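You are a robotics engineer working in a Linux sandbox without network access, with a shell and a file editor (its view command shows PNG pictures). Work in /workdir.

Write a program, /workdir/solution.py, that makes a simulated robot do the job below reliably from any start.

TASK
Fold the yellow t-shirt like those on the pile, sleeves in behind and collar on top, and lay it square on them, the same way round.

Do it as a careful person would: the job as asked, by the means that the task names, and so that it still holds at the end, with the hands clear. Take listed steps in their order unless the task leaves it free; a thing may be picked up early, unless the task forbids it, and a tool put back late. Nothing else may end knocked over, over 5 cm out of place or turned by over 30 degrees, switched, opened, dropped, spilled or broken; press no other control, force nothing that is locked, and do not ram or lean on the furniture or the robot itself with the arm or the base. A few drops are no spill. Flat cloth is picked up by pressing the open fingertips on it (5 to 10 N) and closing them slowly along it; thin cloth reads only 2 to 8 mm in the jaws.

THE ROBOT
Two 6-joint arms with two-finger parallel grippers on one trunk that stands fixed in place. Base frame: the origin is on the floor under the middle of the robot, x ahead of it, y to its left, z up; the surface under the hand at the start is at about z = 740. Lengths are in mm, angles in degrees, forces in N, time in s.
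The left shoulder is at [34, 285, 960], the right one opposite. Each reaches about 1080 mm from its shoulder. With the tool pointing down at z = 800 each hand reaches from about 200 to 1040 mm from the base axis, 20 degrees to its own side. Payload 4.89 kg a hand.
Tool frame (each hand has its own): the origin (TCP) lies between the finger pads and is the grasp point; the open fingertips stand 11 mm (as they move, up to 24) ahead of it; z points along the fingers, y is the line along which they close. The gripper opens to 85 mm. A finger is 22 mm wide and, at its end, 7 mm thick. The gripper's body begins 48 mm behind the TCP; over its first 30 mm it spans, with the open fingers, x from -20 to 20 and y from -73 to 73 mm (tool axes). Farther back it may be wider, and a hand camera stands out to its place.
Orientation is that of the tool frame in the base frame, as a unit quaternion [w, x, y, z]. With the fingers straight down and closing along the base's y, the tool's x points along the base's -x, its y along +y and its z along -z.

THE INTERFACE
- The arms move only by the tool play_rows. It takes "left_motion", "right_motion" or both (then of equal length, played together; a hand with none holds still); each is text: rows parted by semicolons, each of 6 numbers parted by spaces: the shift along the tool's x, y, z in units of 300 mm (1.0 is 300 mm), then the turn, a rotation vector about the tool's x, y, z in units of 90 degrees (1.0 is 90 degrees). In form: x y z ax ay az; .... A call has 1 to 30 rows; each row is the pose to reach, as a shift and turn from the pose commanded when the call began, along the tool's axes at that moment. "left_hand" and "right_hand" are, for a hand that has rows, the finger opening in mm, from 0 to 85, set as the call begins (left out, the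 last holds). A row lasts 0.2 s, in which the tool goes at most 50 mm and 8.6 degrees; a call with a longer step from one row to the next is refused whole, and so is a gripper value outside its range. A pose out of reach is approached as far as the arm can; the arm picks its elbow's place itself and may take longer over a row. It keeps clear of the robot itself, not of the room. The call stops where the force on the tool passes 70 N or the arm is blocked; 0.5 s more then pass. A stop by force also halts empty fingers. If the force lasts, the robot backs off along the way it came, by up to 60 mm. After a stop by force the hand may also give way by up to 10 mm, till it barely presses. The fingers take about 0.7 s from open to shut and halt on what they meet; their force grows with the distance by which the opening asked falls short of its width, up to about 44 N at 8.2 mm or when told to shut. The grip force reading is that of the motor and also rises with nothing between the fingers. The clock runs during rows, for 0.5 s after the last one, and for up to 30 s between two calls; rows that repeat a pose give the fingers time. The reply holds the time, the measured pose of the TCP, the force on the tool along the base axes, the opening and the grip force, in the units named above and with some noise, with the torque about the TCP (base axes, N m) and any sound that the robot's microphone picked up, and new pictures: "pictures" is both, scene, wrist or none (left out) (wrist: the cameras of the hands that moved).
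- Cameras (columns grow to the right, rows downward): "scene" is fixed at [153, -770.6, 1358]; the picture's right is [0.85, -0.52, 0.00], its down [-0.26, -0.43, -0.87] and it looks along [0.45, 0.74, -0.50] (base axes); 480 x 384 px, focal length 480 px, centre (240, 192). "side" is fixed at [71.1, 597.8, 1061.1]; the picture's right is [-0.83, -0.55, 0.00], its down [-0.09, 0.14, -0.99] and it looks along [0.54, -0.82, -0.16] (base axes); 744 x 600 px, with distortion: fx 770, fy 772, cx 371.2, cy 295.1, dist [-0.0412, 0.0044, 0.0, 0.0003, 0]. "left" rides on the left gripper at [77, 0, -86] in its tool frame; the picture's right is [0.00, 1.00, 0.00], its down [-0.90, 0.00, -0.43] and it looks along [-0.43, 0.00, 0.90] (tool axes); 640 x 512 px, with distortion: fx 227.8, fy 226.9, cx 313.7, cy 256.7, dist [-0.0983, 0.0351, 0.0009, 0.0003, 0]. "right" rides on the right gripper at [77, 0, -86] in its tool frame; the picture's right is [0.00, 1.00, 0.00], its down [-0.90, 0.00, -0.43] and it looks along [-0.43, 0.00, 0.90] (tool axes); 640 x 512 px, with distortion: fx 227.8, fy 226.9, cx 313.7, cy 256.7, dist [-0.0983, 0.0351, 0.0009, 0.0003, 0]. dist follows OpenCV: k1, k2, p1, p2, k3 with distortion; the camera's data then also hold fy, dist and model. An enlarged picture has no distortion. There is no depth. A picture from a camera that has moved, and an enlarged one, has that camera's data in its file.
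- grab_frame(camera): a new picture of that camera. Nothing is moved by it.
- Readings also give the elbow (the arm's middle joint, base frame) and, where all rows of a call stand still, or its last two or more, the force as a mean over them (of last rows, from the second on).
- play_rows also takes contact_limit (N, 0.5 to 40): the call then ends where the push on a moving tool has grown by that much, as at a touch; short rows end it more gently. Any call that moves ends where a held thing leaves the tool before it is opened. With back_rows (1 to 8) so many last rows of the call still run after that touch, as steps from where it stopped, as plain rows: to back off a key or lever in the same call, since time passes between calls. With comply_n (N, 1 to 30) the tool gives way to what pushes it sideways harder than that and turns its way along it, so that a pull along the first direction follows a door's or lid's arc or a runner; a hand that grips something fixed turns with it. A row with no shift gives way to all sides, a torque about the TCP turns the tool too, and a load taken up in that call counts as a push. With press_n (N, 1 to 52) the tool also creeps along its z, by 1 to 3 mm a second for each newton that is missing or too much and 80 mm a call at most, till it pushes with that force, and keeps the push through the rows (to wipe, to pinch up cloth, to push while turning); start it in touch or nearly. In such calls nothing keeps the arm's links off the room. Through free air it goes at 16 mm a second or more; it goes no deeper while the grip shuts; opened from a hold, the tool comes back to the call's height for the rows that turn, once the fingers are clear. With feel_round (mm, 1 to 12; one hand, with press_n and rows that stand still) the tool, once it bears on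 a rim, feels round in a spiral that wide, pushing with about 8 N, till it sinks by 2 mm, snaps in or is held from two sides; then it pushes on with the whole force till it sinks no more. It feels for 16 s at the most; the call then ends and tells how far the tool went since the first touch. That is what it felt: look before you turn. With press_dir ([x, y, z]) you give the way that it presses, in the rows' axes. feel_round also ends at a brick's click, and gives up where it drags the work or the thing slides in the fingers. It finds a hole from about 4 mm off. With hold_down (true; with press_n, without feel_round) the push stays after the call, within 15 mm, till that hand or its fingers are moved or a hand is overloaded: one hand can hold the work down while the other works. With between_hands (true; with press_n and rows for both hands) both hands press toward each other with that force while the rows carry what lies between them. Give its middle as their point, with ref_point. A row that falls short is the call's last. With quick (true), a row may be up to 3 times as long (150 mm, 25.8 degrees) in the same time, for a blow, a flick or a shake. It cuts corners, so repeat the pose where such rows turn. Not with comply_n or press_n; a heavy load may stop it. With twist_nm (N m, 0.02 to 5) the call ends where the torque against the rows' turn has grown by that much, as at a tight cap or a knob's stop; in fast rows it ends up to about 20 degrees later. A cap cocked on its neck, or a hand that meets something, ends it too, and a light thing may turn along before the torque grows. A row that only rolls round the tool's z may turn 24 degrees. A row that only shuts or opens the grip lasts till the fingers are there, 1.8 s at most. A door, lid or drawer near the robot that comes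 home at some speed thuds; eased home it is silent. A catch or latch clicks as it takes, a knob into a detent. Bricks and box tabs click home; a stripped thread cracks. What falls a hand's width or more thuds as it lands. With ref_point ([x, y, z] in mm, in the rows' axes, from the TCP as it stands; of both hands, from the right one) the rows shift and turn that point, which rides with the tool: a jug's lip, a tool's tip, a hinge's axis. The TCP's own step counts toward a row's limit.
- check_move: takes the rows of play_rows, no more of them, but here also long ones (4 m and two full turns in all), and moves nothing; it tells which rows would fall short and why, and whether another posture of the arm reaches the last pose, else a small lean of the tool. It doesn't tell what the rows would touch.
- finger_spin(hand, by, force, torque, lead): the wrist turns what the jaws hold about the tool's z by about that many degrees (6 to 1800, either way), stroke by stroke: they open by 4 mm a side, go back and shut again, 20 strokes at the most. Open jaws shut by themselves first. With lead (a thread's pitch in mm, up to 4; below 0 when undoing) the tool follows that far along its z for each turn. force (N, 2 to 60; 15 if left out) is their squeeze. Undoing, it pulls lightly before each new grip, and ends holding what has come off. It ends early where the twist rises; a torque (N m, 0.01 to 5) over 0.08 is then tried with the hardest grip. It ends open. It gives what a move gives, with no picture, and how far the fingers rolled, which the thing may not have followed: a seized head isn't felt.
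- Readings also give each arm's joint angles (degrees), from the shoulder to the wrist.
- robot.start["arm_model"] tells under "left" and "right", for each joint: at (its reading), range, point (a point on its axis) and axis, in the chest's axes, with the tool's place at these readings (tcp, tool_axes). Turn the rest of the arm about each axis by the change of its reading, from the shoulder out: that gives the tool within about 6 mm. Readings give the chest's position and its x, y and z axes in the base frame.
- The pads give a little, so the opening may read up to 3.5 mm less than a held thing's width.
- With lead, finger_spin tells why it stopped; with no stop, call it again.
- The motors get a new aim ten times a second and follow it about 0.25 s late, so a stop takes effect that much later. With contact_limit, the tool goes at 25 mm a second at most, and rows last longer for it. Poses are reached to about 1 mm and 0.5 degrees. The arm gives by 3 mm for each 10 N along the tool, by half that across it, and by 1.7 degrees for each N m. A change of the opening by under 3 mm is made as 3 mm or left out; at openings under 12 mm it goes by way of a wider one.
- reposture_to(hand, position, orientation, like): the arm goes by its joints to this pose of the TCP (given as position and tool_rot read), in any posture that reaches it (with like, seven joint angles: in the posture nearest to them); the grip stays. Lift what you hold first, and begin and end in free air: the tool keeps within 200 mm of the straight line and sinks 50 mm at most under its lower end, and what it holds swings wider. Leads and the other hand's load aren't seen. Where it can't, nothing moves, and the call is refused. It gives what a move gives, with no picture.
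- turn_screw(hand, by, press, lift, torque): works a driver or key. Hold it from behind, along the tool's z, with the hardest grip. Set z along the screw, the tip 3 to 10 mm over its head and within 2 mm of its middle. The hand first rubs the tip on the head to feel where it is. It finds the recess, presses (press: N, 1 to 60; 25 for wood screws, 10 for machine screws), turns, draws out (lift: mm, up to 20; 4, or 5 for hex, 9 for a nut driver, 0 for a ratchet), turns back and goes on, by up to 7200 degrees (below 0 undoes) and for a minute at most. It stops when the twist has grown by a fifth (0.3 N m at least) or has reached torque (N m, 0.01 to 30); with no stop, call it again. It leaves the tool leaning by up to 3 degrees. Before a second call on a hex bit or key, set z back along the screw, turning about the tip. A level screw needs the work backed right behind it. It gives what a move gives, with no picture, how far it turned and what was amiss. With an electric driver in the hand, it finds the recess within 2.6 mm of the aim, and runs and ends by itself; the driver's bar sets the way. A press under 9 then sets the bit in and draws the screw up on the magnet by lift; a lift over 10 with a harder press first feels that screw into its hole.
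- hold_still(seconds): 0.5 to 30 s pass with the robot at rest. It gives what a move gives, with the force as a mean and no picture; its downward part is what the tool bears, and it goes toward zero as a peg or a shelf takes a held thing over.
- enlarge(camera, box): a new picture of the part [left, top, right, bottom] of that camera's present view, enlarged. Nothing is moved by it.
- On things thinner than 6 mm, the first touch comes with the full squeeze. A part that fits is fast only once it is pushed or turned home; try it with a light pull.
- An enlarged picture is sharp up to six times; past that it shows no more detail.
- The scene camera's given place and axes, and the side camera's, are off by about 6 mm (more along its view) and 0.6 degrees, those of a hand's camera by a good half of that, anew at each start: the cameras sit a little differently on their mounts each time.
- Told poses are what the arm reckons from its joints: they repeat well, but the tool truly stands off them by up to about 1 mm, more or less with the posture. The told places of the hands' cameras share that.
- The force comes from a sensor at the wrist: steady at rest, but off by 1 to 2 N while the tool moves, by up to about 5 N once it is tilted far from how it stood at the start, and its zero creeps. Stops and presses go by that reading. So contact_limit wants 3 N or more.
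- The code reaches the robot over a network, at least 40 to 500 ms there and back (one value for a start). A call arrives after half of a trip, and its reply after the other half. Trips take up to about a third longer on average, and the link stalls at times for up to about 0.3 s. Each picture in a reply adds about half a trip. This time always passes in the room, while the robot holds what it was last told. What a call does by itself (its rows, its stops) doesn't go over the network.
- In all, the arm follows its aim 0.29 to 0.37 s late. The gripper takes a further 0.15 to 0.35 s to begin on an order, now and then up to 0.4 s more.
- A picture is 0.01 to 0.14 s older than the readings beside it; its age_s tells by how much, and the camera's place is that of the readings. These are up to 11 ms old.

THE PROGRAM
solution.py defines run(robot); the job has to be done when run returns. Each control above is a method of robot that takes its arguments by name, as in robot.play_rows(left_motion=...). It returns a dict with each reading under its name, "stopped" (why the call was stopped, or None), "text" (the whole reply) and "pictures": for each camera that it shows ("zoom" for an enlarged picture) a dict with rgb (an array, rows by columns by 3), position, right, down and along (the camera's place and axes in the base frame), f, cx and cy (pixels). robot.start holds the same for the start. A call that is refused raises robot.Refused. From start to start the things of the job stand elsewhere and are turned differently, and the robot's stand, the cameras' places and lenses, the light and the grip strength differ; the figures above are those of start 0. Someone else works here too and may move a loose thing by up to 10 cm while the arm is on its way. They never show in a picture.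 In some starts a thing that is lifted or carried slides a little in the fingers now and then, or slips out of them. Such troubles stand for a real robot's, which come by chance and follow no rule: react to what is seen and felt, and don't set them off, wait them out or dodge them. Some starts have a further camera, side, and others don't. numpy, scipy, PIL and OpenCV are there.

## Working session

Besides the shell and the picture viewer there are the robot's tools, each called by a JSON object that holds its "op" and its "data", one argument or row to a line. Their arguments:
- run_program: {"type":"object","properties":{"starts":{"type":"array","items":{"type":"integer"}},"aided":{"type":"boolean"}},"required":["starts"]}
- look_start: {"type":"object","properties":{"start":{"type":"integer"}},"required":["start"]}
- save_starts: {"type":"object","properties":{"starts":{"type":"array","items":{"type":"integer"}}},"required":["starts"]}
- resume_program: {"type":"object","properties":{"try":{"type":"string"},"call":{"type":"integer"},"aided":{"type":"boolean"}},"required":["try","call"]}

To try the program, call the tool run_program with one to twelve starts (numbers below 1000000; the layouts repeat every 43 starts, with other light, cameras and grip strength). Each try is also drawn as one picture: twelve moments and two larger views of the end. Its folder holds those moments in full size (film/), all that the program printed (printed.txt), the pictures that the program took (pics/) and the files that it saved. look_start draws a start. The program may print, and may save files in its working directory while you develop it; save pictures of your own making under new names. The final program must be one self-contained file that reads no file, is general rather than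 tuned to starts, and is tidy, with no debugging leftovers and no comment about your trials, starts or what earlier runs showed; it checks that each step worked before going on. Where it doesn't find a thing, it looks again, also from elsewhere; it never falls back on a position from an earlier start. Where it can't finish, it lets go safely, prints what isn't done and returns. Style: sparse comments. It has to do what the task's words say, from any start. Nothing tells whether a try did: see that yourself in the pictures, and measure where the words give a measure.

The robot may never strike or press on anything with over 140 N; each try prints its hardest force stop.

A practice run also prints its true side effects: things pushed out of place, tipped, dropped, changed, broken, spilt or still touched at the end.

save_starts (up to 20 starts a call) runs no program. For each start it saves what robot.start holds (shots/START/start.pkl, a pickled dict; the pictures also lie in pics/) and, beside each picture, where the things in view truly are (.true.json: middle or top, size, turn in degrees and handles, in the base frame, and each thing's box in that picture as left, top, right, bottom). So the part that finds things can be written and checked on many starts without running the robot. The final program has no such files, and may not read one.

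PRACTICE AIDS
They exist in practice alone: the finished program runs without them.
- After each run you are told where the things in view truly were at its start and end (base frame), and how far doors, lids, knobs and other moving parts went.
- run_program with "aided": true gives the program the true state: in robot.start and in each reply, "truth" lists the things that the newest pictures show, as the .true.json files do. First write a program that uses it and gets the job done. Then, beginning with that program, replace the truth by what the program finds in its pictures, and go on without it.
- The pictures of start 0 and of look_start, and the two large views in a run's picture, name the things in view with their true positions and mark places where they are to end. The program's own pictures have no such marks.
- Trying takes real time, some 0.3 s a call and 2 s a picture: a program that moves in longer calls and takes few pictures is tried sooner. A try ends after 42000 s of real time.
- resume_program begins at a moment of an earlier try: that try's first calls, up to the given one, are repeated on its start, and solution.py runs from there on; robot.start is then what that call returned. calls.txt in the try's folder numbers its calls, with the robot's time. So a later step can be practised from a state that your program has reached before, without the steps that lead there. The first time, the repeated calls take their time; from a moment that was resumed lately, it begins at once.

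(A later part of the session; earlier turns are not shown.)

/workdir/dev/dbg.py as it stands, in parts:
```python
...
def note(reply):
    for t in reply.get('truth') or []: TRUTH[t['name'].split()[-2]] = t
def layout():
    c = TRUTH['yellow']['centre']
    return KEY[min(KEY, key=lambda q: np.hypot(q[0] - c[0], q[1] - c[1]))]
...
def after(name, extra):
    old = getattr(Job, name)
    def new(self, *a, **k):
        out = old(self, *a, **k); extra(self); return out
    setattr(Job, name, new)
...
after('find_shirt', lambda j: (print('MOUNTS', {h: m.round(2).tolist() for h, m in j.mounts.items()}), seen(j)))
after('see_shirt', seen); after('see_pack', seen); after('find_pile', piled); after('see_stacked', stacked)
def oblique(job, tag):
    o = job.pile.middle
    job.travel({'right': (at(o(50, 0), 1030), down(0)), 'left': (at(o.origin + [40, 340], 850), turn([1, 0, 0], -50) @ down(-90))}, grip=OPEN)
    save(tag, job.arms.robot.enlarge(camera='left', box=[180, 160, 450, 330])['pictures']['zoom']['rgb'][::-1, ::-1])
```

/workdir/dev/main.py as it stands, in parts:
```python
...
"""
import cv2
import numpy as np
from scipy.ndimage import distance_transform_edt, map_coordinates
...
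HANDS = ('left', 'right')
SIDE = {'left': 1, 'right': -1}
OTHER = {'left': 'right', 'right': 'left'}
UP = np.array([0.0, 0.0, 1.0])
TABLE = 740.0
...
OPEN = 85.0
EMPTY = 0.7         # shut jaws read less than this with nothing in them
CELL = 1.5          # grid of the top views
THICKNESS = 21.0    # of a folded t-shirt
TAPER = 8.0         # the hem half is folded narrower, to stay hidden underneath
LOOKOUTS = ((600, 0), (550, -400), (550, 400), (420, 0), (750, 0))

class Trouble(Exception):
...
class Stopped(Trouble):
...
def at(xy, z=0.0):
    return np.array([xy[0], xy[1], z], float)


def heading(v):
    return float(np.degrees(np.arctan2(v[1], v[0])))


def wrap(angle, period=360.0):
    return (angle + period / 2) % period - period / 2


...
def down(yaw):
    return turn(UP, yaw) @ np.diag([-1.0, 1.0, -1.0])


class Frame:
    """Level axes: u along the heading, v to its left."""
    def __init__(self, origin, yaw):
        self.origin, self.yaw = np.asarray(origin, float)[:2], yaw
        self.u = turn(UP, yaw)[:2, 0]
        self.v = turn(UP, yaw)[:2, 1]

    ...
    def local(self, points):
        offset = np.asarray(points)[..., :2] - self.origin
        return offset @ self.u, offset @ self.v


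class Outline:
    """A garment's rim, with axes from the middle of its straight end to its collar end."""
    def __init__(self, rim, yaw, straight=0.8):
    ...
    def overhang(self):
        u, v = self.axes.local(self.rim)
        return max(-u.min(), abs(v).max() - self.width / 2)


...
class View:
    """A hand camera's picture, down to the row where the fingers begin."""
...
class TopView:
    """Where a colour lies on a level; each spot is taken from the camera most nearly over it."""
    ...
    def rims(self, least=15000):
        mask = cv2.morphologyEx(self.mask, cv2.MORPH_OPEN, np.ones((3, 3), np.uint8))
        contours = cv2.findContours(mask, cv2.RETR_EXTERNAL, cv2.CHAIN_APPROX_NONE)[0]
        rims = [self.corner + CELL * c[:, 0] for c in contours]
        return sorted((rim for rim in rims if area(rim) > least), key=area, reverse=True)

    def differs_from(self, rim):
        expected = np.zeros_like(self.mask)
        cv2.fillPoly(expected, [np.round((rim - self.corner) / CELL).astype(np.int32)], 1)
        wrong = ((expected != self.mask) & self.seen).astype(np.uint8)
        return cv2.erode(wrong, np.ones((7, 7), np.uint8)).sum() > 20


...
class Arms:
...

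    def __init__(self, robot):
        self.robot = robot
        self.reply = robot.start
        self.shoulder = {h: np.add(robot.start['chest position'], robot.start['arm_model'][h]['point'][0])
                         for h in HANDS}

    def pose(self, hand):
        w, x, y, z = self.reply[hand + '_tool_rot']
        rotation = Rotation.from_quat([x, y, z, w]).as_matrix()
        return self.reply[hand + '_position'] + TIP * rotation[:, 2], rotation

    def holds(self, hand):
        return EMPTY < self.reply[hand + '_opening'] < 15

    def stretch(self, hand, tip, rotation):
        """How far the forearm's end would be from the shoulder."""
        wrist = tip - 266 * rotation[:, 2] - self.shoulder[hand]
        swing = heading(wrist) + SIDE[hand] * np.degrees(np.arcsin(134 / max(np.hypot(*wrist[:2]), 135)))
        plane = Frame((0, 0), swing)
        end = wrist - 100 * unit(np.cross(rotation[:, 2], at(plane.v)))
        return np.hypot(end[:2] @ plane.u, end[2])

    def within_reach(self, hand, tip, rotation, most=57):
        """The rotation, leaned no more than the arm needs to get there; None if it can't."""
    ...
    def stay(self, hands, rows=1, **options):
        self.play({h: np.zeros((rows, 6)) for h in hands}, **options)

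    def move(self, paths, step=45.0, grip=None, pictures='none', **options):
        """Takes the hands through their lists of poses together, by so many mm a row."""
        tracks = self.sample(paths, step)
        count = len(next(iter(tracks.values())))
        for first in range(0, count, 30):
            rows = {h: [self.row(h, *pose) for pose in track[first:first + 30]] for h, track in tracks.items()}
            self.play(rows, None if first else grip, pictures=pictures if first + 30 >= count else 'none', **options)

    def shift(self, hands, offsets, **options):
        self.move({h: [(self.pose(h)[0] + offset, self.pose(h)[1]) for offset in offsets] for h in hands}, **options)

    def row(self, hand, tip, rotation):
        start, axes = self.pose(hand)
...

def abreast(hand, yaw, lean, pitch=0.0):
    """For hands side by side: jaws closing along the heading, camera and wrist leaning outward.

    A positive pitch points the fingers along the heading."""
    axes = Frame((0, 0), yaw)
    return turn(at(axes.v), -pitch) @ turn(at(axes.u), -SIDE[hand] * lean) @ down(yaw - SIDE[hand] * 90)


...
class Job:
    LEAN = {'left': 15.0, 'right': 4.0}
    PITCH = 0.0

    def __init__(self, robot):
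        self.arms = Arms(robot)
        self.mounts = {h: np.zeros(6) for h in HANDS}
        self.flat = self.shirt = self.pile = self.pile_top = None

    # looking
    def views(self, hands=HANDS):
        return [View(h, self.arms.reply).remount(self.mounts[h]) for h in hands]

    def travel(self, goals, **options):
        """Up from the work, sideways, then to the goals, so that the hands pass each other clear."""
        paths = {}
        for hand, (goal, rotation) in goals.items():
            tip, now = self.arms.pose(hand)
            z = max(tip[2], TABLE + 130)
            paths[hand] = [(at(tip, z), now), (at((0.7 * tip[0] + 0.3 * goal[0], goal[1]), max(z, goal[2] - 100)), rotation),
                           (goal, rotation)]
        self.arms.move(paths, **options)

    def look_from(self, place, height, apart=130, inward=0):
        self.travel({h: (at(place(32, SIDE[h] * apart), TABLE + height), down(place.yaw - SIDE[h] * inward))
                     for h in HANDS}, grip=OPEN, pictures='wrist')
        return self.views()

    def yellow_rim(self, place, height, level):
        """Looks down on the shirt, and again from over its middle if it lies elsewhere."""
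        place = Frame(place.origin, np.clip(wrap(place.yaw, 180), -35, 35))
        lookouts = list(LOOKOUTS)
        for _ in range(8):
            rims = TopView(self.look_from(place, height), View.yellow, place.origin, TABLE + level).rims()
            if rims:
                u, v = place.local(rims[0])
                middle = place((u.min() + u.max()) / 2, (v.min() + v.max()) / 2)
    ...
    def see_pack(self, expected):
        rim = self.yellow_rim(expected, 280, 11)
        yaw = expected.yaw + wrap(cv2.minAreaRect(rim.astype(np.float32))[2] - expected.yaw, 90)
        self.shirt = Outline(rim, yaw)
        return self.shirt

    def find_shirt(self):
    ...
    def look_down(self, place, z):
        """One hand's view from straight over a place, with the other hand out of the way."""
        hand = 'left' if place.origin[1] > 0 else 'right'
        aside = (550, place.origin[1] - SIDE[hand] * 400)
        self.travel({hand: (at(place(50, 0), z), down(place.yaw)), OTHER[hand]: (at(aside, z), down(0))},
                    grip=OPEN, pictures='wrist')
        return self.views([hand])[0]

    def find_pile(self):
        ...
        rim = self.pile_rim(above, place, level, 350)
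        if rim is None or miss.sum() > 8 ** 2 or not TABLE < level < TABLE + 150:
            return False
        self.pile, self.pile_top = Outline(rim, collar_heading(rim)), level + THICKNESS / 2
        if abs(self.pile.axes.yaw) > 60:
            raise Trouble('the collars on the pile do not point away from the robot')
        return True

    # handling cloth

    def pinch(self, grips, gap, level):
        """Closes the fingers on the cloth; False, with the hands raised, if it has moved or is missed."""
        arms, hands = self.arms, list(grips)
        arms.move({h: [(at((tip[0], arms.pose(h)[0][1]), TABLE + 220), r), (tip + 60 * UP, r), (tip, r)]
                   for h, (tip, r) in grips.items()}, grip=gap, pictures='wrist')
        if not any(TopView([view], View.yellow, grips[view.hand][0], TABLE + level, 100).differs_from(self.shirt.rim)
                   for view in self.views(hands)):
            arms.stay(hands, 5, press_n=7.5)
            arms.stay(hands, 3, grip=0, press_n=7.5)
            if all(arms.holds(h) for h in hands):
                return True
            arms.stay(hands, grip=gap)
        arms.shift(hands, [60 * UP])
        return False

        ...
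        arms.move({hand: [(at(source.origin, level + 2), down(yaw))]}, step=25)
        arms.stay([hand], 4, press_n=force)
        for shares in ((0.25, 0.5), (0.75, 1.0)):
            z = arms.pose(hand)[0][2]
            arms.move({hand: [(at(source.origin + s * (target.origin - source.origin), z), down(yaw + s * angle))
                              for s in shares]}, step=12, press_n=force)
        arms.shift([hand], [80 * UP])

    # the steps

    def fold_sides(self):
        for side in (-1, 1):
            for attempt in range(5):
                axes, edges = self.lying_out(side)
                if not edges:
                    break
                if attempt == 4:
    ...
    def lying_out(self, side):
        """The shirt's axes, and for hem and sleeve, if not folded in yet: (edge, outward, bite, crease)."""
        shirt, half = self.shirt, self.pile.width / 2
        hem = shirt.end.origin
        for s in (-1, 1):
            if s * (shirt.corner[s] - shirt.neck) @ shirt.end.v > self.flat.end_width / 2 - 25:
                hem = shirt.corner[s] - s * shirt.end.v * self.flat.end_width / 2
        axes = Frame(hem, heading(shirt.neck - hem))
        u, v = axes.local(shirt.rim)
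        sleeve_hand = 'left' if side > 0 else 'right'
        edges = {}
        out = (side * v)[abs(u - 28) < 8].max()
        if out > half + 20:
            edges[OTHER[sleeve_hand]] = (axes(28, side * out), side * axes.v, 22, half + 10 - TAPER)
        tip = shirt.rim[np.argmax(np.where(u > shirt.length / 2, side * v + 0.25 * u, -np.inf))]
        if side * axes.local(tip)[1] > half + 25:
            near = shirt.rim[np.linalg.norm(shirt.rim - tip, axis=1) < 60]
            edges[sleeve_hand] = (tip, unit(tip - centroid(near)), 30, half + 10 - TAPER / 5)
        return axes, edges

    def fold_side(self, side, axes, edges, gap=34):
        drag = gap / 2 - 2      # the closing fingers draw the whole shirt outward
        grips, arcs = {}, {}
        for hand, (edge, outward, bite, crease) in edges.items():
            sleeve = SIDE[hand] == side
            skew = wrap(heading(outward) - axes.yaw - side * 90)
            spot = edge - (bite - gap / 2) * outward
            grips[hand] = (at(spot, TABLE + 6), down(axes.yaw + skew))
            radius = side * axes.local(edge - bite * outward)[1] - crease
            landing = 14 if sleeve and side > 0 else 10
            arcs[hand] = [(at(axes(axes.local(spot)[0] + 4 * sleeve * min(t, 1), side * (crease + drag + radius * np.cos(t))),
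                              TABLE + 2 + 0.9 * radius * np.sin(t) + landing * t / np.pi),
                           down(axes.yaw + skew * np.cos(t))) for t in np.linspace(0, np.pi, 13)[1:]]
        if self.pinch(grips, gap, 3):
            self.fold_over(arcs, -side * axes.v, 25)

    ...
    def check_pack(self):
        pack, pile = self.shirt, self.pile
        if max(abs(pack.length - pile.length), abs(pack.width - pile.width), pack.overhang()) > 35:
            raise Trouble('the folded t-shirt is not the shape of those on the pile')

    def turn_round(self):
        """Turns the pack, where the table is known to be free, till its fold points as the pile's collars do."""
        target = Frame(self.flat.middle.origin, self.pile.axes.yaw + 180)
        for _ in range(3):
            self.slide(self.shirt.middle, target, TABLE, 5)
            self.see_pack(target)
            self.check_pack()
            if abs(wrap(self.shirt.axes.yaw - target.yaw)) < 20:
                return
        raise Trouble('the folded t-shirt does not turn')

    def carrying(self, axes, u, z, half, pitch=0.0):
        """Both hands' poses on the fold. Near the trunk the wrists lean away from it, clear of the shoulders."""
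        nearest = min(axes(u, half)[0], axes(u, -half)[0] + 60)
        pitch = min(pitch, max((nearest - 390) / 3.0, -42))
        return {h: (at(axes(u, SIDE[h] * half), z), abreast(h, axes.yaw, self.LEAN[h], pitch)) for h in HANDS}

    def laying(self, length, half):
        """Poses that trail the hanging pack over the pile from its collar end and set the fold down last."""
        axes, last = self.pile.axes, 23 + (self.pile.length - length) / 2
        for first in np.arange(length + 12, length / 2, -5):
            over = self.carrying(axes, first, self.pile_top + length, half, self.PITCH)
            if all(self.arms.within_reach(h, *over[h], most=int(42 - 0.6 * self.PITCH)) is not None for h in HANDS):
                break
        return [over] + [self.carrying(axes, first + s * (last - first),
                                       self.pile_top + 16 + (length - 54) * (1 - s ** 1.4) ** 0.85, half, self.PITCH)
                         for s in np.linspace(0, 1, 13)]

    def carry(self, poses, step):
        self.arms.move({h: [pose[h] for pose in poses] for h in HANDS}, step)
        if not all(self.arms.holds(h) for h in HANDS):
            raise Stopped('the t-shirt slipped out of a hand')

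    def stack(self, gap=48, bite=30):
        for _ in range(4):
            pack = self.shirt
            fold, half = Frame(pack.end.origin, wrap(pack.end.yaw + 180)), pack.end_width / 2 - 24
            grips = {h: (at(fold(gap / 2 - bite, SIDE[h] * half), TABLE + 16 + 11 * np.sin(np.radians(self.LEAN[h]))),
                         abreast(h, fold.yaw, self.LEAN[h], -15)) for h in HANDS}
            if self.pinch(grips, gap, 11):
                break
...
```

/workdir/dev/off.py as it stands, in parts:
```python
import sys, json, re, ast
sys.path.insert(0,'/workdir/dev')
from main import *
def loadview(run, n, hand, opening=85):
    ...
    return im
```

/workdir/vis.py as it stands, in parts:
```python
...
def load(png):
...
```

View /tmp/s.png

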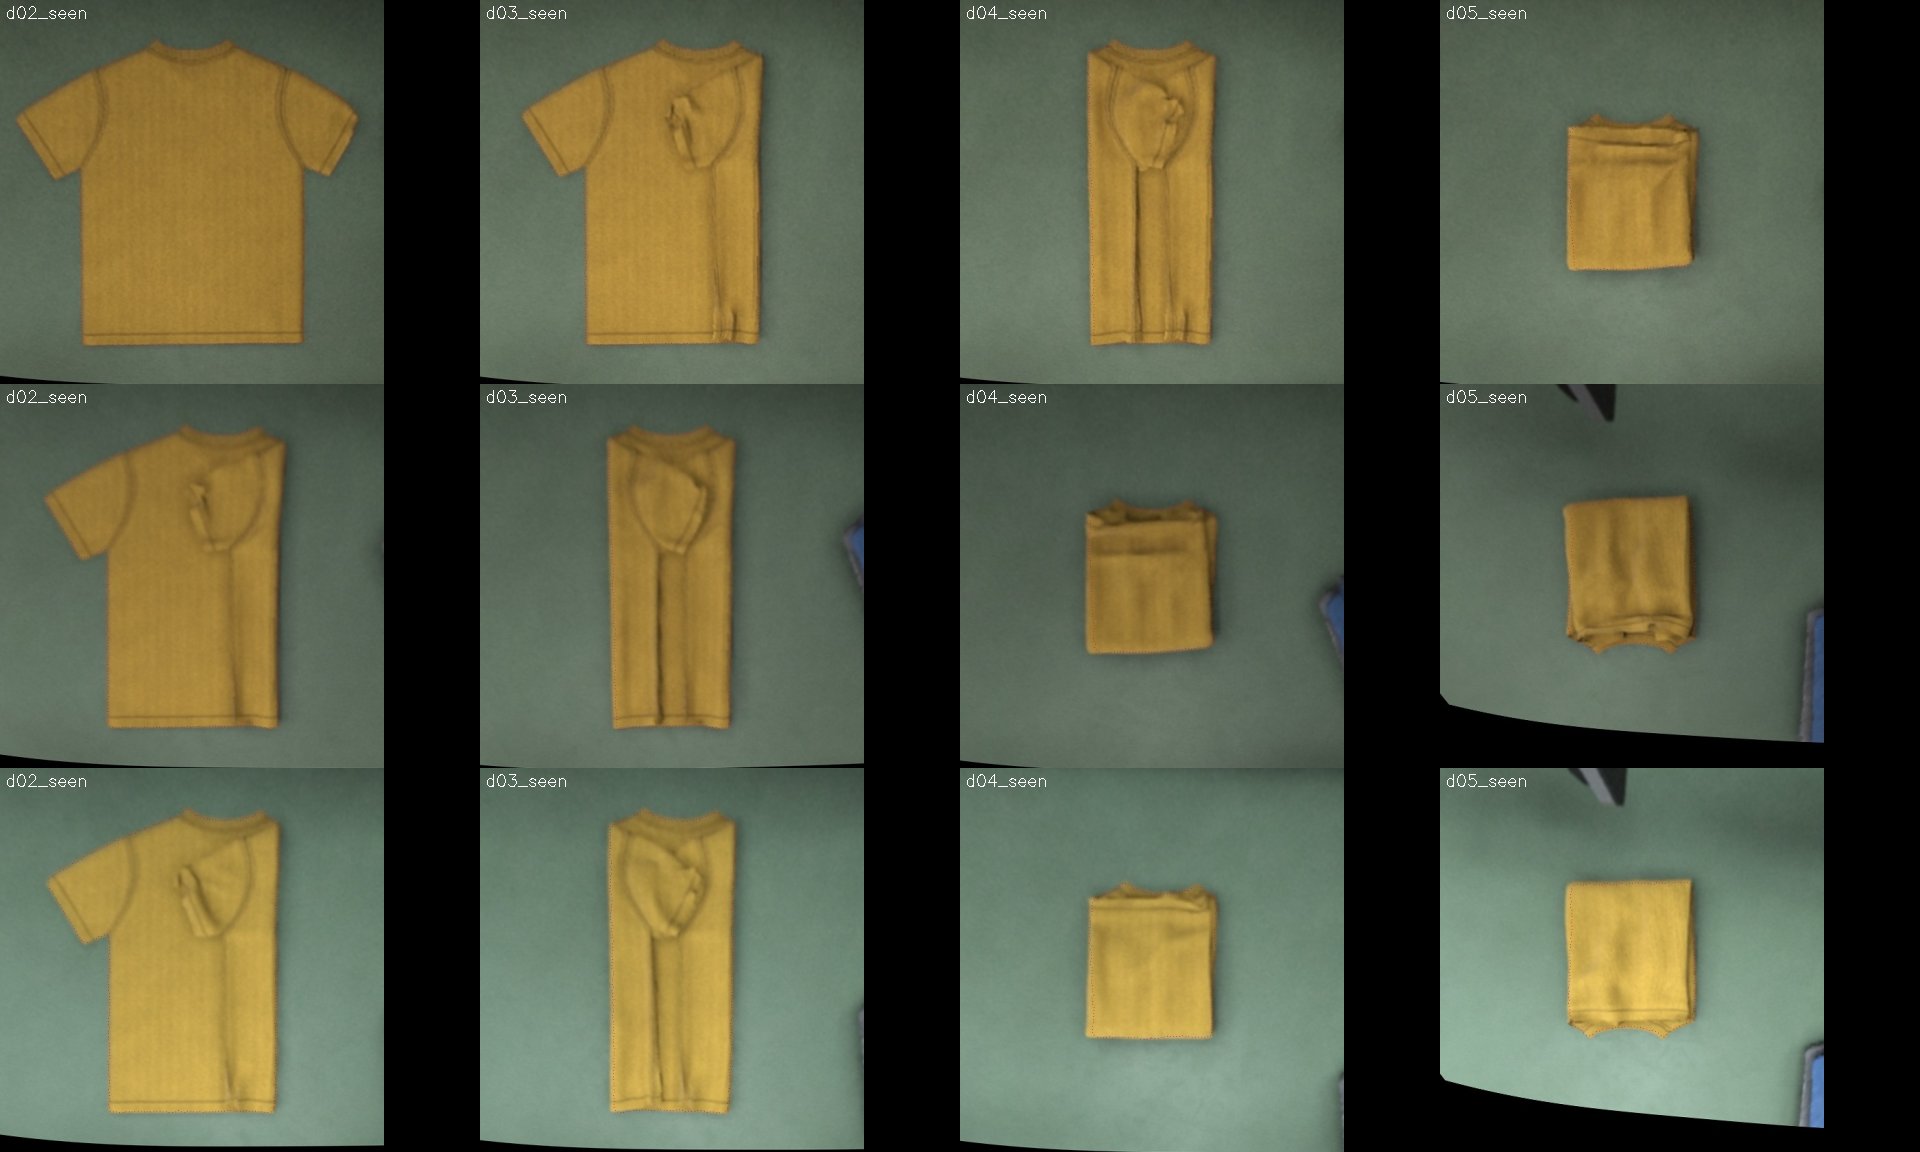

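```bash
cd /workdir/dev; cp main.py main010.py; python3 - <<'E'
s=open('main.py').read()
def rep(a,b):
    global s
    assert s.count(a)==1,(s.count(a),a)
    s=s.replace(a,b)
def between(a,b,new):
    global s
    i=s.index(a); j=s.index(b,i) if b else len(s)
    s=s[:i]+new+s[j:]
rep("TAPER = 8.0         # the hem half is folded narrower, to stay hidden underneath\n","WRIST = 266.0       # from the fingertips back to the wrist\nHEM, SLEEVE = (2, 0), (8, 4)\n")
rep('''    def differs_from(self, rim):
        expected = np.zeros_like(self.mask)
        cv2.fillPoly(expected, [np.round((rim - self.corner) / CELL).astype(np.int32)], 1)
        wrong = ((expected != self.mask) & self.seen).astype(np.uint8)
        return cv2.erode(wrong, np.ones((7, 7), np.uint8)).sum() > 20
''','''    def behind(self, other):
        self.seen &= cv2.dilate(other.mask, patch(10)) == 0
        return self

    def differs_from(self, rim, by=10):
        expected = np.zeros_like(self.mask)
        cv2.fillPoly(expected, [np.round((rim - self.corner) / CELL).astype(np.int32)], 1)
        wrong = ((expected != self.mask) & self.seen).astype(np.uint8)
        return cv2.erode(wrong, patch(by)).sum() > 20


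def patch(size):
    return np.ones((round(size / CELL),) * 2, np.uint8)
''')
rep("cv2.MORPH_OPEN, np.ones((3, 3), np.uint8))","cv2.MORPH_OPEN, patch(4))")
rep('''    def holds(self, hand):
        return EMPTY < self.reply[hand + '_opening'] < 15
''','''    def holding(self):
        return {h for h in HANDS if EMPTY < self.reply[h + '_opening'] < 15}
''')
rep("wrist = tip - 266 * rotation","wrist = tip - WRIST * rotation")
rep('''    def move(self, paths, step=45.0''','''    def press(self, hands, force):
        for _ in range(3):
            self.stay(hands, 5, press_n=force)
            if all(self.reply[h + '_contact_force'][2] > force / 2 for h in hands):
                return

    def move(self, paths, step=45.0''')
rep('''else 'none', **options)

''','''else 'none', **options)
            for hand, track in tracks.items():
                if np.linalg.norm(track[:first + 30][-1][0] - self.pose(hand)[0]) > 25:
                    raise Stopped('the %s arm fell short' % hand)

''')
between("    LEAN = {","    def __init__(self, robot):\n        self.arms","")
between("    def travel(","    def look_from(",'''    def travel(self, goals, **options):
        """Up from the work, sideways, then to the goals, so that the hands pass each other clear."""
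        for last_try in (False, True):
            paths = {}
            for hand, (goal, rotation) in goals.items():
                tip, now = self.arms.pose(hand)
                z = max(tip[2], TABLE + 130)
                across = at((0.7 * tip[0] + 0.3 * goal[0], goal[1]), max(z, goal[2] - 100))
                paths[hand] = [(at(tip, z), now), (across, rotation), (goal, rotation)]
            try:
                return self.arms.move(paths, **options)
            except Stopped:
                if last_try:
                    raise
                self.back_off()

    def back_off(self):
        """Raises the hands, away from the trunk and from each other."""
        for hand in HANDS:
            with suppress(Trouble):
                self.arms.shift([hand], [np.array([25, SIDE[hand] * 60, 90])], step=25)

''')
rep('import cv2\n','from contextlib import suppress\n\nimport cv2\n')
rep('''    # handling cloth
''','''    def pile_has_moved(self, view):
        where = self.pile.middle.origin, self.pile_top - THICKNESS / 2, 160
        pile, shirt = TopView([view], View.other_colours, *where), TopView([view], View.yellow, *where)
        return pile.behind(shirt).differs_from(self.pile.rim, 12)

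    def shirt_has_moved(self, hands, level, radius, by):
        return any(TopView([view], View.yellow, self.arms.pose(view.hand)[0], TABLE + level, radius)
                   .differs_from(self.shirt.rim, by) for view in self.views(hands))

    # handling cloth
''')
between("        if not any(TopView([view], View.yellow, grips","    # the steps",'''        if not self.shirt_has_moved(hands, level, 100, 10):
            arms.press(hands, 8.0)
            arms.stay(hands, 3, grip=0, press_n=8.0)
            if arms.holding() == set(hands):
                return True
            arms.stay(hands, grip=gap)
        arms.shift(hands, [60 * UP])
        return False

    def carry(self, paths, step, **options):
        """Moves the hands with what they hold; False if it slips out of one."""
        held = self.arms.holding()
        try:
            self.arms.move(paths, step, **options)
        except Stopped:
            if self.arms.holding() == held:
                raise
        return self.arms.holding() == held

    def progress(self, paths):
        """The number of the pose on their paths that the hands are nearest to."""
        return int(np.argmin(np.sum([[np.linalg.norm(tip - self.arms.pose(h)[0]) for tip, _ in path]
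                                     for h, path in paths.items()], axis=0)))

    def lay(self, paths, way, step, stroke=35):
        """Carries on to the end of the paths, opens a little and strokes the held edge flat."""
        hands = list(paths)
        while self.arms.holding():
            if self.carry({h: path[self.progress(paths):] for h, path in paths.items()}, step):
                self.arms.stay(hands, grip=25)
                self.arms.shift(hands, [at(5 * way, 4), at(stroke * way, 4), at(1.2 * stroke * way, 50)], step=15)
                return

    def fold_over(self, arcs, way, step):
        """Lays the held edge over, or back where it was if it slips before the top of the arc."""
        back = {h: arc[::-1] + [(self.arms.pose(h)[0] + 5 * UP, self.arms.pose(h)[1])] for h, arc in arcs.items()}
        if self.carry(arcs, step) or self.progress(arcs) > 1.3 * self.progress(back):
            self.lay(arcs, way, step)
        else:
            self.lay(back, -way, step)

    def spin(self, target, force=5.0):
        """Presses the open fingers on the middle of the pack and slides it round to the target."""
        arms, source = self.arms, self.shirt.middle
        hand = nearer_hand(source.origin)
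        angle = wrap(target.yaw - source.yaw)
        yaw = wrap(source.yaw, 180) - (90 * np.sign(angle) if abs(angle) > 60 else 0)
        aside = at((550, source.origin[1] - SIDE[hand] * 380), TABLE + 260)
        self.travel({hand: (at(source.origin, TABLE + 70), down(yaw)), OTHER[hand]: (aside, down(0))},
                    grip=OPEN, pictures='wrist')
        if self.shirt_has_moved([hand], 11, 150, 15):
            return
        arms.move({hand: [(at(source.origin, TABLE + 2), down(yaw))]}, step=25)
        arms.stay([hand], 4, press_n=force)
        for shares in ((0.25, 0.5), (0.75, 1.0)):
            z = arms.pose(hand)[0][2]
            arms.move({hand: [(at(source.origin + s * (target.origin - source.origin), z), down(yaw + s * angle))
                              for s in shares]}, step=12, press_n=force)
        arms.shift([hand], [80 * UP])
        return True

''')
rep('''        if self.shirt_has_moved([hand], 11, 150, 15):
            return
''','''        if self.shirt_has_moved([hand], 11, 150, 15):
            return False
''')
rep("slides it round to the target.","slides it round; False if it has moved.")
rep("        hand = 'left' if place.origin[1] > 0 else 'right'\n","        hand = nearer_hand(place.origin)\n")
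rep('''def abreast(''','''def nearer_hand(place):
    return 'left' if place[1] > 0 else 'right'


def abreast(''')
rep("22, half + 10 - TAPER)","22, half + HEM[0], HEM[1])")
rep("30, half + 10 - TAPER / 5)","30, half + SLEEVE[0], SLEEVE[1])")
rep("(edge, outward, bite, crease) in edges","(edge, outward, bite, crease, ahead) in edges")
rep("+ 4 * sleeve * min(t, 1)","+ ahead * (1 - np.cos(t)) / 2")
between("    def turn_round(",None,'''    def turn_round(self):
        """Turns the pack, where the table is known to be free, till its fold points as the pile's collars do."""
        target = Frame(self.flat.middle.origin, self.pile.axes.yaw + 180)
        for _ in range(4):
            if abs(wrap(self.shirt.axes.yaw - target.yaw)) < 20:
                return
            self.see_pack(target if self.spin(target) else self.shirt.middle)
        raise Trouble('the folded t-shirt does not turn')

    def lean(self, hand):
        return 4.0 if hand == nearer_hand(self.pile.middle.origin) else 15.0

    def carrying(self, stations, half):
        """The hands' paths for the fold to pass the stations, each (axes, u, z).

        Near the trunk the wrists lean away from it, clear of the shoulders."""
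        far = OTHER[nearer_hand(self.pile.middle.origin)]
        paths = {h: [] for h in HANDS}
        for axes, u, z in stations:
            room = min(axes(u, SIDE[far] * half)[0] - 390, axes(u, -SIDE[far] * half)[0] - 330)
            for pitch in np.arange(np.clip(room / 3, -42, 0), -43, -1):
                poses = {h: (at(axes(u - 0.22 * pitch, SIDE[h] * half), z), abreast(h, axes.yaw, self.lean(h), pitch))
                         for h in HANDS}
                leaned = self.arms.within_reach(far, *poses[far])
                if leaned is None or (poses[far][0] - WRIST * leaned[:, 2])[0] > 405:
                    break
            for hand in HANDS:
                paths[hand].append(poses[hand])
        return paths

    def laying(self, pack, half):
        """Stations that trail the hanging pack over the pile from its collar end and set the fold down last."""
        askew = wrap(pack.end.yaw - heading(pack.neck - pack.end.origin))
        swing = -1.3 * SIDE[nearer_hand(self.pile.middle.origin)]       # toward the hand that leans more
        axes = Frame(self.pile.axes.origin, self.pile.axes.yaw - 0.7 * askew - swing)
        last = 23 + (self.pile.length - pack.length) / 2
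        for first in np.arange(pack.length + 12, pack.length / 2, -5):
            over = (axes, first, self.pile_top + pack.length)
            if all(self.arms.within_reach(h, *path[0], most=42) is not None
                   for h, path in self.carrying([over], half).items()):
                break
        return [over] + [(axes, first + s * (last - first), self.pile_top + 16 + (pack.length - 54) * (1 - s ** 1.4) ** 0.85)
                         for s in np.linspace(0, 1, 13)]

    def lift_onto_pile(self, gap=48, bite=30):
        """False, with the pack on the table, if the hold fails or the pile has moved."""
        pack = self.shirt
        fold, half = Frame(pack.end.origin, wrap(pack.end.yaw + 180)), pack.end_width / 2 - 21
        grips = {h: (at(fold(gap / 2 - bite, SIDE[h] * (half - 3)), TABLE + 16 + 0.2 * self.lean(h)),
                     abreast(h, fold.yaw, self.lean(h), -15)) for h in HANDS}
        rise = [(fold, -10 - 0.65 * pack.length * (1 - np.cos(t)), TABLE + 8 + (pack.length - 35) * np.sin(t))
                for t in np.linspace(0, np.pi / 2, 10)]
        (axes, first, high), *descent = self.laying(pack, half)
        start, goal = fold(rise[-1][1], 0), axes(first, 0)
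        across = [(Frame(start + s * (goal - start), fold.yaw + s * (axes.yaw - fold.yaw)), 0, high)
                  for s in np.linspace(0, 1, 13)]
        there, onto = self.carrying(rise[1:] + across, half), self.carrying(descent, half)
        if not self.pinch(grips, gap, 11):
            return False
        if self.carry(there, 26, pictures='wrist') and not self.pile_has_moved(*self.views([nearer_hand(goal)])):
            self.lay(onto, -axes.u, 22, 25)
            return True
        self.lay(self.carrying((rise + across)[::-1], half), fold.u, 22, 25)
        return False

    def stack(self):
        for attempt in range(4):
            if self.pile_has_moved(self.look_down(self.pile.middle, TABLE + 280)):
                self.find_pile()
            if attempt:
                self.see_pack(self.shirt.middle)
            self.turn_round()
            if self.lift_onto_pile():
                return
        raise Trouble('the fingers get no lasting hold on the fold')

    def check_stack(self):
        middle = self.pile.middle
        view = self.look_down(middle, self.pile_top + 250)
        rims = TopView([view], View.yellow, middle.origin, self.pile_top + 12).rims()
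        if not rims:
            raise Trouble('the t-shirt is not on the pile')
        self.shirt = Outline(rims[0], middle.yaw)
        edges = [[extreme(middle.local(garment.rim), axis=1) for extreme in (np.min, np.max)]
                 for garment in (self.shirt, self.pile)]
        uncovered = TopView([view], View.other_colours, middle.origin, self.pile_top, 160).mask
        if abs(np.subtract(*edges)).max() > 25 or cv2.erode(uncovered, patch(25)).any():
            raise Trouble('its edges are more than 25 mm from those of the pile')
        if self.shirt.overhang() > 15:
            raise Trouble('a part of it sticks out')

    def let_go(self):
        """Sets down what is still held and takes the hands clear."""
        arms, hands = self.arms, self.arms.holding()
        if hands:
            with suppress(Trouble):
                drop = min(arms.pose(h)[0][2] for h in hands) - TABLE - 25
                arms.shift(hands, [-max(drop, 0) * UP], step=20, contact_limit=6)
            with suppress(Trouble):
                arms.stay(hands, grip=40)
        self.back_off()


def run(robot):
    job = Job(robot)
    steps = [('finding the t-shirt', job.find_shirt), ('finding the pile', job.find_pile),
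             ('folding the sides in', job.fold_sides), ('folding the hem up', job.fold_hem),
             ('laying it on the pile', job.stack), ('getting it square on the pile', job.check_stack)]
    for number, (_, step) in enumerate(steps):
        try:
            step()
        except (Trouble, robot.Refused) as why:
            with suppress(robot.Refused):
                job.let_go()
            print('Not done: %s (%s).' % (', '.join(name for name, _ in steps[number:]), why))
            return
''')
rep('''        self.shirt = Outline(rim, yaw)
        return self.shirt
''','''        self.shirt = Outline(rim, yaw)
        self.check_pack()
''')
open('main.py','w').write(s)
E
python3 -c "import main"; python3 -m pyflakes main.py 2>&1 | head; grep -n "holds(\|release(\|slide(" main.py
```

```text
python3.13: No module named pyflakes
```

```bash
cd /workdir/dev; sed -i 's/shirt_has_moved(\[hand\], 11, 150, 15)/shirt_has_moved([hand], 11, 150, 20)/' main.py
python3 - <<'E'
s=open('dbg.py').read()
s=s.replace("after('see_stacked', stacked)","after('check_stack', stacked)")
s=s.replace("        out = old(self, *a, **k); extra(self); return out","        try: return old(self, *a, **k)\n        finally: extra(self)")
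s+='''_differs = TopView.differs_from
def differs(self, rim, by=10):
    worst = max([b for b in range(3, 60, 3) if _differs(self, rim, b)], default=0)
    print('   DIFF %s %d of %d' % (traceback.extract_stack()[-3].name, worst, by))
    return _differs(self, rim, by)
TopView.differs_from = differs
'''
open('dbg.py','w').write(s)
E
cat > x11.py <<'E'
V = {'A': ((3, 0), (8, -4)), 'B': ((3, 3), (8, -10)), 'C': ((5, 0), (5, 0)), 'D': ((5, 4), (9, -18))}
VAR = {0: 'A', 10: 'B', 16: 'C', 7: 'D', 26: 'A', 29: 'B', 22: 'C', 21: 'D', 13: 'A', 18: 'B', 24: 'C', 17: 'D'}
after('check_stack', lambda j: oblique(j, 'obl'))
_run = run
def run(robot):
    global HEM, SLEEVE
    note(robot.start)
    HEM, SLEEVE = V[VAR.get(layout(), 'A')]
    print('VARIANT', layout(), HEM, SLEEVE)
    try: _run(robot)
    except Exception: print('FAILED', traceback.format_exc()[-900:])
    print(' ' * 3000)
E
cat main.py dbg.py x11.py > ../solution.py
cat > /tmp/t.py <<'E'
import sys; sys.path.insert(0,'/workdir/dev')
from off import *
import pickle, time, kin
class R: start=pickle.load(open('/workdir/shots/0/start.pkl','rb'))
j=Job(R)
def rect(c,yaw,L,W):
    F=Frame(c,yaw); t=np.linspace(-.5,.5,120)
    return Outline(np.array([F(a*L,W/2) for a in t]+[F(L/2,-a*W) for a in t]+[F(-a*L,-W/2) for a in t]+[F(-L/2,a*W) for a in t]),yaw)
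for c,yaw in (((363,-546),-32),((516,-609),19),((365,-429),1),((680,-445),23),((648,-449),-26),((565,-503),29),((456,-339),23)):
    j.pile=rect(c,yaw,216,176); j.pile_top=782
    pack=rect((550,0),yaw+180,222,172)
    t=time.time(); st=j.laying(pack,65); P=j.carrying(st,65)
    gaps=[kin.gap(*[(P[h][i][0],j.arms.within_reach(h,*P[h][i])) for h in HANDS])[0] for i in range(len(st))]
    q=[(P[h][-1][0]+at(-30*j.pile.axes.u,50),) for h in HANDS]; q=[(p[0],j.arms.within_reach(h,p[0],P[h][-1][1])) for p,h in zip(q,HANDS)]
    print(c,yaw,'first',round(st[0][1]),gaps,kin.gap(*q),round(time.time()-t,2))
E
python3 /tmp/t.py
```

```text
(363, -546) -32 first 224 [129, 128, 122, 118, 112, 108, 104, 100, 97, 98, 99, 99, 99, 99] (53, 'fing', 'sh') 0.08
(516, -609) 19 first 234 [149, 146, 143, 142, 139, 136, 135, 133, 124, 111, 96, 92, 94, 94] (64, 'w2', 'sh') 0.11
(365, -429) 1 first 234 [82, 82, 82, 82, 82, 82, 82, 82, 82, 82, 82, 82, 82, 82] (55, 'fing', 'sh') 0.04
(680, -445) 23 first 234 [128, 125, 122, 119, 116, 113, 110, 107, 105, 102, 100, 97, 94, 89] (86, 'w3', 'w2') 0.06
(648, -449) -26 first 154 [123, 121, 117, 114, 111, 108, 105, 102, 99, 96, 93, 90, 89, 86] (82, 'w3', 'w3') 0.14
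(565, -503) 29 first 234 [112, 109, 107, 106, 104, 101, 99, 93, 88, 86, 80, 78, 72, 70] (74, 'w3', 'w2') 0.05
(456, -339) 23 first 234 [82, 82, 82, 82, 82, 82, 82, 82, 82, 82, 82, 82, 82, 82] (82, 'w3', 'w3') 0.04
```

{"op": "run_program", "data": {
  "starts": [43,53,59,50,69,72,65,64,56,61,67,60],
  "aided": true
}}

```text
start 43: the program ran to its end; ended at 154 s after 52 calls; force stops 0; side effects: none; picture: runs/011_start43/film.png
truly, at the start (base frame, mm): yellow t-shirt middle [496.0, -127.0, 742.0], its own corners (two of the hem, then the upper outer ends) [[254.0, -278.0, 742.0], [276.0, 54.0, 742.0], [627.0, 117.0, 743.0], [594.0, -387.0, 743.0]], the middle of its top edge [698.0, -141.0, 742.0], 100% lying open; folded blue t-shirt middle [363.0, -546.0, 771.0], turned -122.0 degrees; folded grey t-shirt middle [372.0, -543.0, 750.0], turned -124.0 degrees
truly, at the end (base frame, mm): yellow t-shirt middle [352.0, -540.0, 794.0], its own corners (two of the hem, then the upper outer ends) [[444.0, -565.0, 788.0], [377.0, -638.0, 786.0], [414.0, -532.0, 796.0], [365.0, -592.0, 794.0]], the middle of its top edge [459.0, -600.0, 783.0], 31% lying open; folded blue t-shirt middle [363.0, -546.0, 771.0], turned -122.0 degrees; folded grey t-shirt middle [372.0, -543.0, 750.0], turned -124.0 degrees

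start 53: the program ran to its end; ended at 156 s after 51 calls; force stops 0; side effects: none; picture: runs/011_start53/film.png
truly, at the start (base frame, mm): yellow t-shirt middle [533.0, -178.0, 742.0], its own corners (two of the hem, then the upper outer ends) [[281.0, -311.0, 742.0], [326.0, 19.0, 742.0], [681.0, 57.0, 743.0], [613.0, -443.0, 743.0]], the middle of its top edge [734.0, -205.0, 742.0], 100% lying open; folded blue t-shirt middle [516.0, -609.0, 771.0], turned -71.0 degrees; folded grey t-shirt middle [524.0, -604.0, 750.0], turned -73.0 degrees
truly, at the end (base frame, mm): yellow t-shirt middle [501.0, -621.0, 795.0], its own corners (two of the hem, then the upper outer ends) [[571.0, -544.0, 786.0], [596.0, -646.0, 786.0], [517.0, -577.0, 798.0], [561.0, -649.0, 806.0]], the middle of its top edge [614.0, -590.0, 783.0], 29% lying open; folded blue t-shirt middle [516.0, -609.0, 771.0], turned -71.0 degrees; folded grey t-shirt middle [524.0, -604.0, 750.0], turned -73.0 degrees

start 59: the program ran to its end; ended at 158 s after 50 calls; force stops 0; side effects: none; picture: runs/011_start59/film.png
truly, at the start (base frame, mm): yellow t-shirt middle [566.0, -70.0, 742.0], its own corners (two of the hem, then the upper outer ends) [[324.0, -221.0, 742.0], [345.0, 111.0, 742.0], [696.0, 175.0, 743.0], [664.0, -329.0, 743.0]], the middle of its top edge [768.0, -82.0, 742.0], 100% lying open; folded blue t-shirt middle [365.0, -429.0, 771.0], turned -89.0 degrees; folded grey t-shirt middle [378.0, -420.0, 750.0], turned -92.0 degrees
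truly, at the end (base frame, mm): yellow t-shirt middle [347.0, -431.0, 793.0], its own corners (two of the hem, then the upper outer ends) [[442.0, -380.0, 785.0], [432.0, -488.0, 786.0], [398.0, -394.0, 793.0], [385.0, -473.0, 795.0]], the middle of its top edge [465.0, -418.0, 783.0], 29% lying open; folded blue t-shirt middle [365.0, -429.0, 771.0], turned -89.0 degrees; folded grey t-shirt middle [378.0, -420.0, 750.0], turned -92.0 degrees

start 50: the program ran to its end; ended at 146 s after 50 calls; force stops 0; side effects: none; picture: runs/011_start50/film.png
truly, at the start (base frame, mm): yellow t-shirt middle [669.0, -68.0, 742.0], its own corners (two of the hem, then the upper outer ends) [[454.0, -256.0, 742.0], [423.0, 76.0, 742.0], [760.0, 193.0, 743.0], [807.0, -309.0, 743.0]], the middle of its top edge [871.0, -50.0, 742.0], 100% lying open; folded blue t-shirt middle [680.0, -445.0, 771.0], turned -67.0 degrees; folded grey t-shirt middle [688.0, -434.0, 750.0], turned -70.0 degrees
truly, at the end (base frame, mm): yellow t-shirt middle [673.0, -450.0, 793.0], its own corners (two of the hem, then the upper outer ends) [[734.0, -373.0, 786.0], [772.0, -473.0, 787.0], [700.0, -405.0, 794.0], [730.0, -462.0, 797.0]], the middle of its top edge [785.0, -403.0, 783.0], 31% lying open; folded blue t-shirt middle [680.0, -445.0, 771.0], turned -67.0 degrees; folded grey t-shirt middle [688.0, -434.0, 750.0], turned -70.0 degrees

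start 69: the program ran to its end; ended at 146 s after 53 calls; force stops 0; side effects: none; picture: runs/011_start69/film.png
truly, at the start (base frame, mm): yellow t-shirt middle [588.0, -32.0, 742.0], its own corners (two of the hem, then the upper outer ends) [[364.0, -209.0, 742.0], [348.0, 124.0, 742.0], [690.0, 226.0, 743.0], [714.0, -278.0, 743.0]], the middle of its top edge [790.0, -22.0, 742.0], 100% lying open; folded blue t-shirt middle [648.0, -449.0, 771.0], turned -116.0 degrees; folded grey t-shirt middle [657.0, -445.0, 750.0], turned -119.0 degrees
truly, at the end (base frame, mm): yellow t-shirt middle [606.0, -423.0, 798.0], its own corners (two of the hem, then the upper outer ends) [[690.0, -424.0, 786.0], [642.0, -487.0, 784.0], [659.0, -396.0, 794.0], [628.0, -473.0, 794.0]], the middle of its top edge [704.0, -477.0, 783.0], 26% lying open; folded blue t-shirt middle [648.0, -449.0, 771.0], turned -116.0 degrees; folded grey t-shirt middle [657.0, -445.0, 750.0], turned -119.0 degrees

start 72: the program ran to its end; ended at 137 s after 51 calls; force stops 0; side effects: none; picture: runs/011_start72/film.png
truly, at the start (base frame, mm): yellow t-shirt middle [603.0, -46.0, 742.0], its own corners (two of the hem, then the upper outer ends) [[444.0, -284.0, 742.0], [327.0, 28.0, 742.0], [621.0, 230.0, 743.0], [799.0, -242.0, 743.0]], the middle of its top edge [792.0, 25.0, 742.0], 100% lying open; folded blue t-shirt middle [565.0, -503.0, 771.0], turned -61.0 degrees; folded grey t-shirt middle [571.0, -498.0, 750.0], turned -63.0 degrees
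truly, at the end (base frame, mm): yellow t-shirt middle [555.0, -512.0, 794.0], its own corners (two of the hem, then the upper outer ends) [[616.0, -436.0, 786.0], [656.0, -503.0, 788.0], [574.0, -451.0, 796.0], [611.0, -538.0, 799.0]], the middle of its top edge [654.0, -452.0, 783.0], 28% lying open; folded blue t-shirt middle [565.0, -503.0, 771.0], turned -61.0 degrees; folded grey t-shirt middle [571.0, -498.0, 750.0], turned -63.0 degrees

start 65: the program ran to its end; ended at 168 s after 53 calls; force stops 0; side effects: none; picture: runs/011_start65/film.png
truly, at the start (base frame, mm): yellow t-shirt middle [624.0, 218.0, 742.0], its own corners (two of the hem, then the upper outer ends) [[468.0, -20.0, 742.0], [348.0, 290.0, 742.0], [641.0, 495.0, 743.0], [822.0, 24.0, 743.0]], the middle of its top edge [813.0, 291.0, 742.0], 100% lying open; folded blue t-shirt middle [616.0, -327.0, 771.0], turned -93.0 degrees; folded grey t-shirt middle [626.0, -329.0, 750.0], turned -95.0 degrees
truly, at the end (base frame, mm): yellow t-shirt middle [602.0, -327.0, 793.0], its own corners (two of the hem, then the upper outer ends) [[709.0, -265.0, 787.0], [690.0, -378.0, 788.0], [640.0, -284.0, 797.0], [641.0, -381.0, 795.0]], the middle of its top edge [720.0, -330.0, 783.0], 29% lying open; folded blue t-shirt middle [616.0, -327.0, 771.0], turned -93.0 degrees; folded grey t-shirt middle [626.0, -329.0, 750.0], turned -95.0 degrees

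start 64: the program ran to its end; ended at 140 s after 51 calls; force stops 0; side effects: none; picture: runs/011_start64/film.png
truly, at the start (base frame, mm): yellow t-shirt middle [600.0, -8.0, 742.0], its own corners (two of the hem, then the upper outer ends) [[334.0, -111.0, 742.0], [417.0, 211.0, 742.0], [774.0, 208.0, 743.0], [648.0, -281.0, 743.0]], the middle of its top edge [797.0, -58.0, 742.0], 100% lying open; folded blue t-shirt middle [402.0, -502.0, 771.0], turned -101.0 degrees; folded grey t-shirt middle [411.0, -505.0, 750.0], turned -104.0 degrees
truly, at the end (base frame, mm): yellow t-shirt middle [385.0, -497.0, 793.0], its own corners (two of the hem, then the upper outer ends) [[487.0, -443.0, 789.0], [464.0, -572.0, 787.0], [424.0, -481.0, 786.0], [427.0, -532.0, 798.0]], the middle of its top edge [499.0, -525.0, 783.0], 30% lying open; folded blue t-shirt middle [402.0, -502.0, 771.0], turned -101.0 degrees; folded grey t-shirt middle [411.0, -505.0, 750.0], turned -104.0 degrees

start 56: the program ran to its end; ended at 140 s after 50 calls; force stops 0; side effects: none; picture: runs/011_start56/film.png
truly, at the start (base frame, mm): yellow t-shirt middle [524.0, -53.0, 742.0], its own corners (two of the hem, then the upper outer ends) [[271.0, -184.0, 742.0], [319.0, 145.0, 742.0], [674.0, 180.0, 743.0], [601.0, -319.0, 743.0]], the middle of its top edge [724.0, -82.0, 742.0], 100% lying open; folded blue t-shirt middle [455.0, -407.0, 771.0], turned -75.0 degrees; folded grey t-shirt middle [465.0, -399.0, 750.0], turned -78.0 degrees
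truly, at the end (base frame, mm): yellow t-shirt middle [439.0, -412.0, 793.0], its own corners (two of the hem, then the upper outer ends) [[522.0, -347.0, 786.0], [545.0, -453.0, 786.0], [463.0, -355.0, 793.0], [485.0, -461.0, 795.0]], the middle of its top edge [555.0, -381.0, 783.0], 29% lying open; folded blue t-shirt middle [455.0, -407.0, 771.0], turned -75.0 degrees; folded grey t-shirt middle [465.0, -399.0, 750.0], turned -78.0 degrees

start 61: the program ran to its end; ended at 154 s after 51 calls; force stops 0; side effects: none; picture: runs/011_start61/film.png
truly, at the start (base frame, mm): yellow t-shirt middle [621.0, 43.0, 742.0], its own corners (two of the hem, then the upper outer ends) [[430.0, -170.0, 742.0], [359.0, 156.0, 742.0], [679.0, 313.0, 743.0], [787.0, -179.0, 743.0]], the middle of its top edge [819.0, 86.0, 742.0], 100% lying open; folded blue t-shirt middle [568.0, -432.0, 771.0], turned -64.0 degrees; folded grey t-shirt middle [575.0, -423.0, 750.0], turned -67.0 degrees
truly, at the end (base frame, mm): yellow t-shirt middle [555.0, -443.0, 794.0], its own corners (two of the hem, then the upper outer ends) [[619.0, -362.0, 786.0], [656.0, -449.0, 786.0], [580.0, -387.0, 790.0], [606.0, -472.0, 796.0]], the middle of its top edge [664.0, -393.0, 783.0], 29% lying open; folded blue t-shirt middle [568.0, -432.0, 771.0], turned -64.0 degrees; folded grey t-shirt middle [575.0, -423.0, 750.0], turned -67.0 degrees

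start 67: the program ran to its end; ended at 148 s after 52 calls; force stops 0; side effects: none; picture: runs/011_start67/film.png
truly, at the start (base frame, mm): yellow t-shirt middle [667.0, 120.0, 742.0], its own corners (two of the hem, then the upper outer ends) [[500.0, -111.0, 742.0], [395.0, 205.0, 742.0], [697.0, 395.0, 743.0], [855.0, -84.0, 743.0]], the middle of its top edge [860.0, 183.0, 742.0], 100% lying open; folded blue t-shirt middle [579.0, -401.0, 771.0], turned -91.0 degrees; folded grey t-shirt middle [590.0, -398.0, 750.0], turned -93.0 degrees
truly, at the end (base frame, mm): yellow t-shirt middle [558.0, -401.0, 794.0], its own corners (two of the hem, then the upper outer ends) [[659.0, -367.0, 790.0], [649.0, -431.0, 788.0], [598.0, -355.0, 791.0], [600.0, -454.0, 796.0]], the middle of its top edge [674.0, -401.0, 783.0], 28% lying open; folded blue t-shirt middle [579.0, -401.0, 771.0], turned -91.0 degrees; folded grey t-shirt middle [590.0, -398.0, 750.0], turned -93.0 degrees

start 60: the program ran to its end; ended at 159 s after 53 calls; force stops 0; side effects: none; picture: runs/011_start60/film.png
truly, at the start (base frame, mm): yellow t-shirt middle [502.0, 41.0, 742.0], its own corners (two of the hem, then the upper outer ends) [[281.0, -139.0, 742.0], [261.0, 193.0, 742.0], [601.0, 300.0, 743.0], [632.0, -204.0, 743.0]], the middle of its top edge [704.0, 53.0, 742.0], 100% lying open; folded blue t-shirt middle [435.0, -502.0, 771.0], turned -113.0 degrees; folded grey t-shirt middle [444.0, -497.0, 750.0], turned -116.0 degrees
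truly, at the end (base frame, mm): yellow t-shirt middle [424.0, -496.0, 793.0], its own corners (two of the hem, then the upper outer ends) [[534.0, -479.0, 786.0], [479.0, -574.0, 794.0], [470.0, -478.0, 792.0], [470.0, -538.0, 795.0]], the middle of its top edge [526.0, -554.0, 783.0], 31% lying open; folded blue t-shirt middle [435.0, -502.0, 771.0], turned -113.0 degrees; folded grey t-shirt middle [444.0, -497.0, 750.0], turned -116.0 degrees
```

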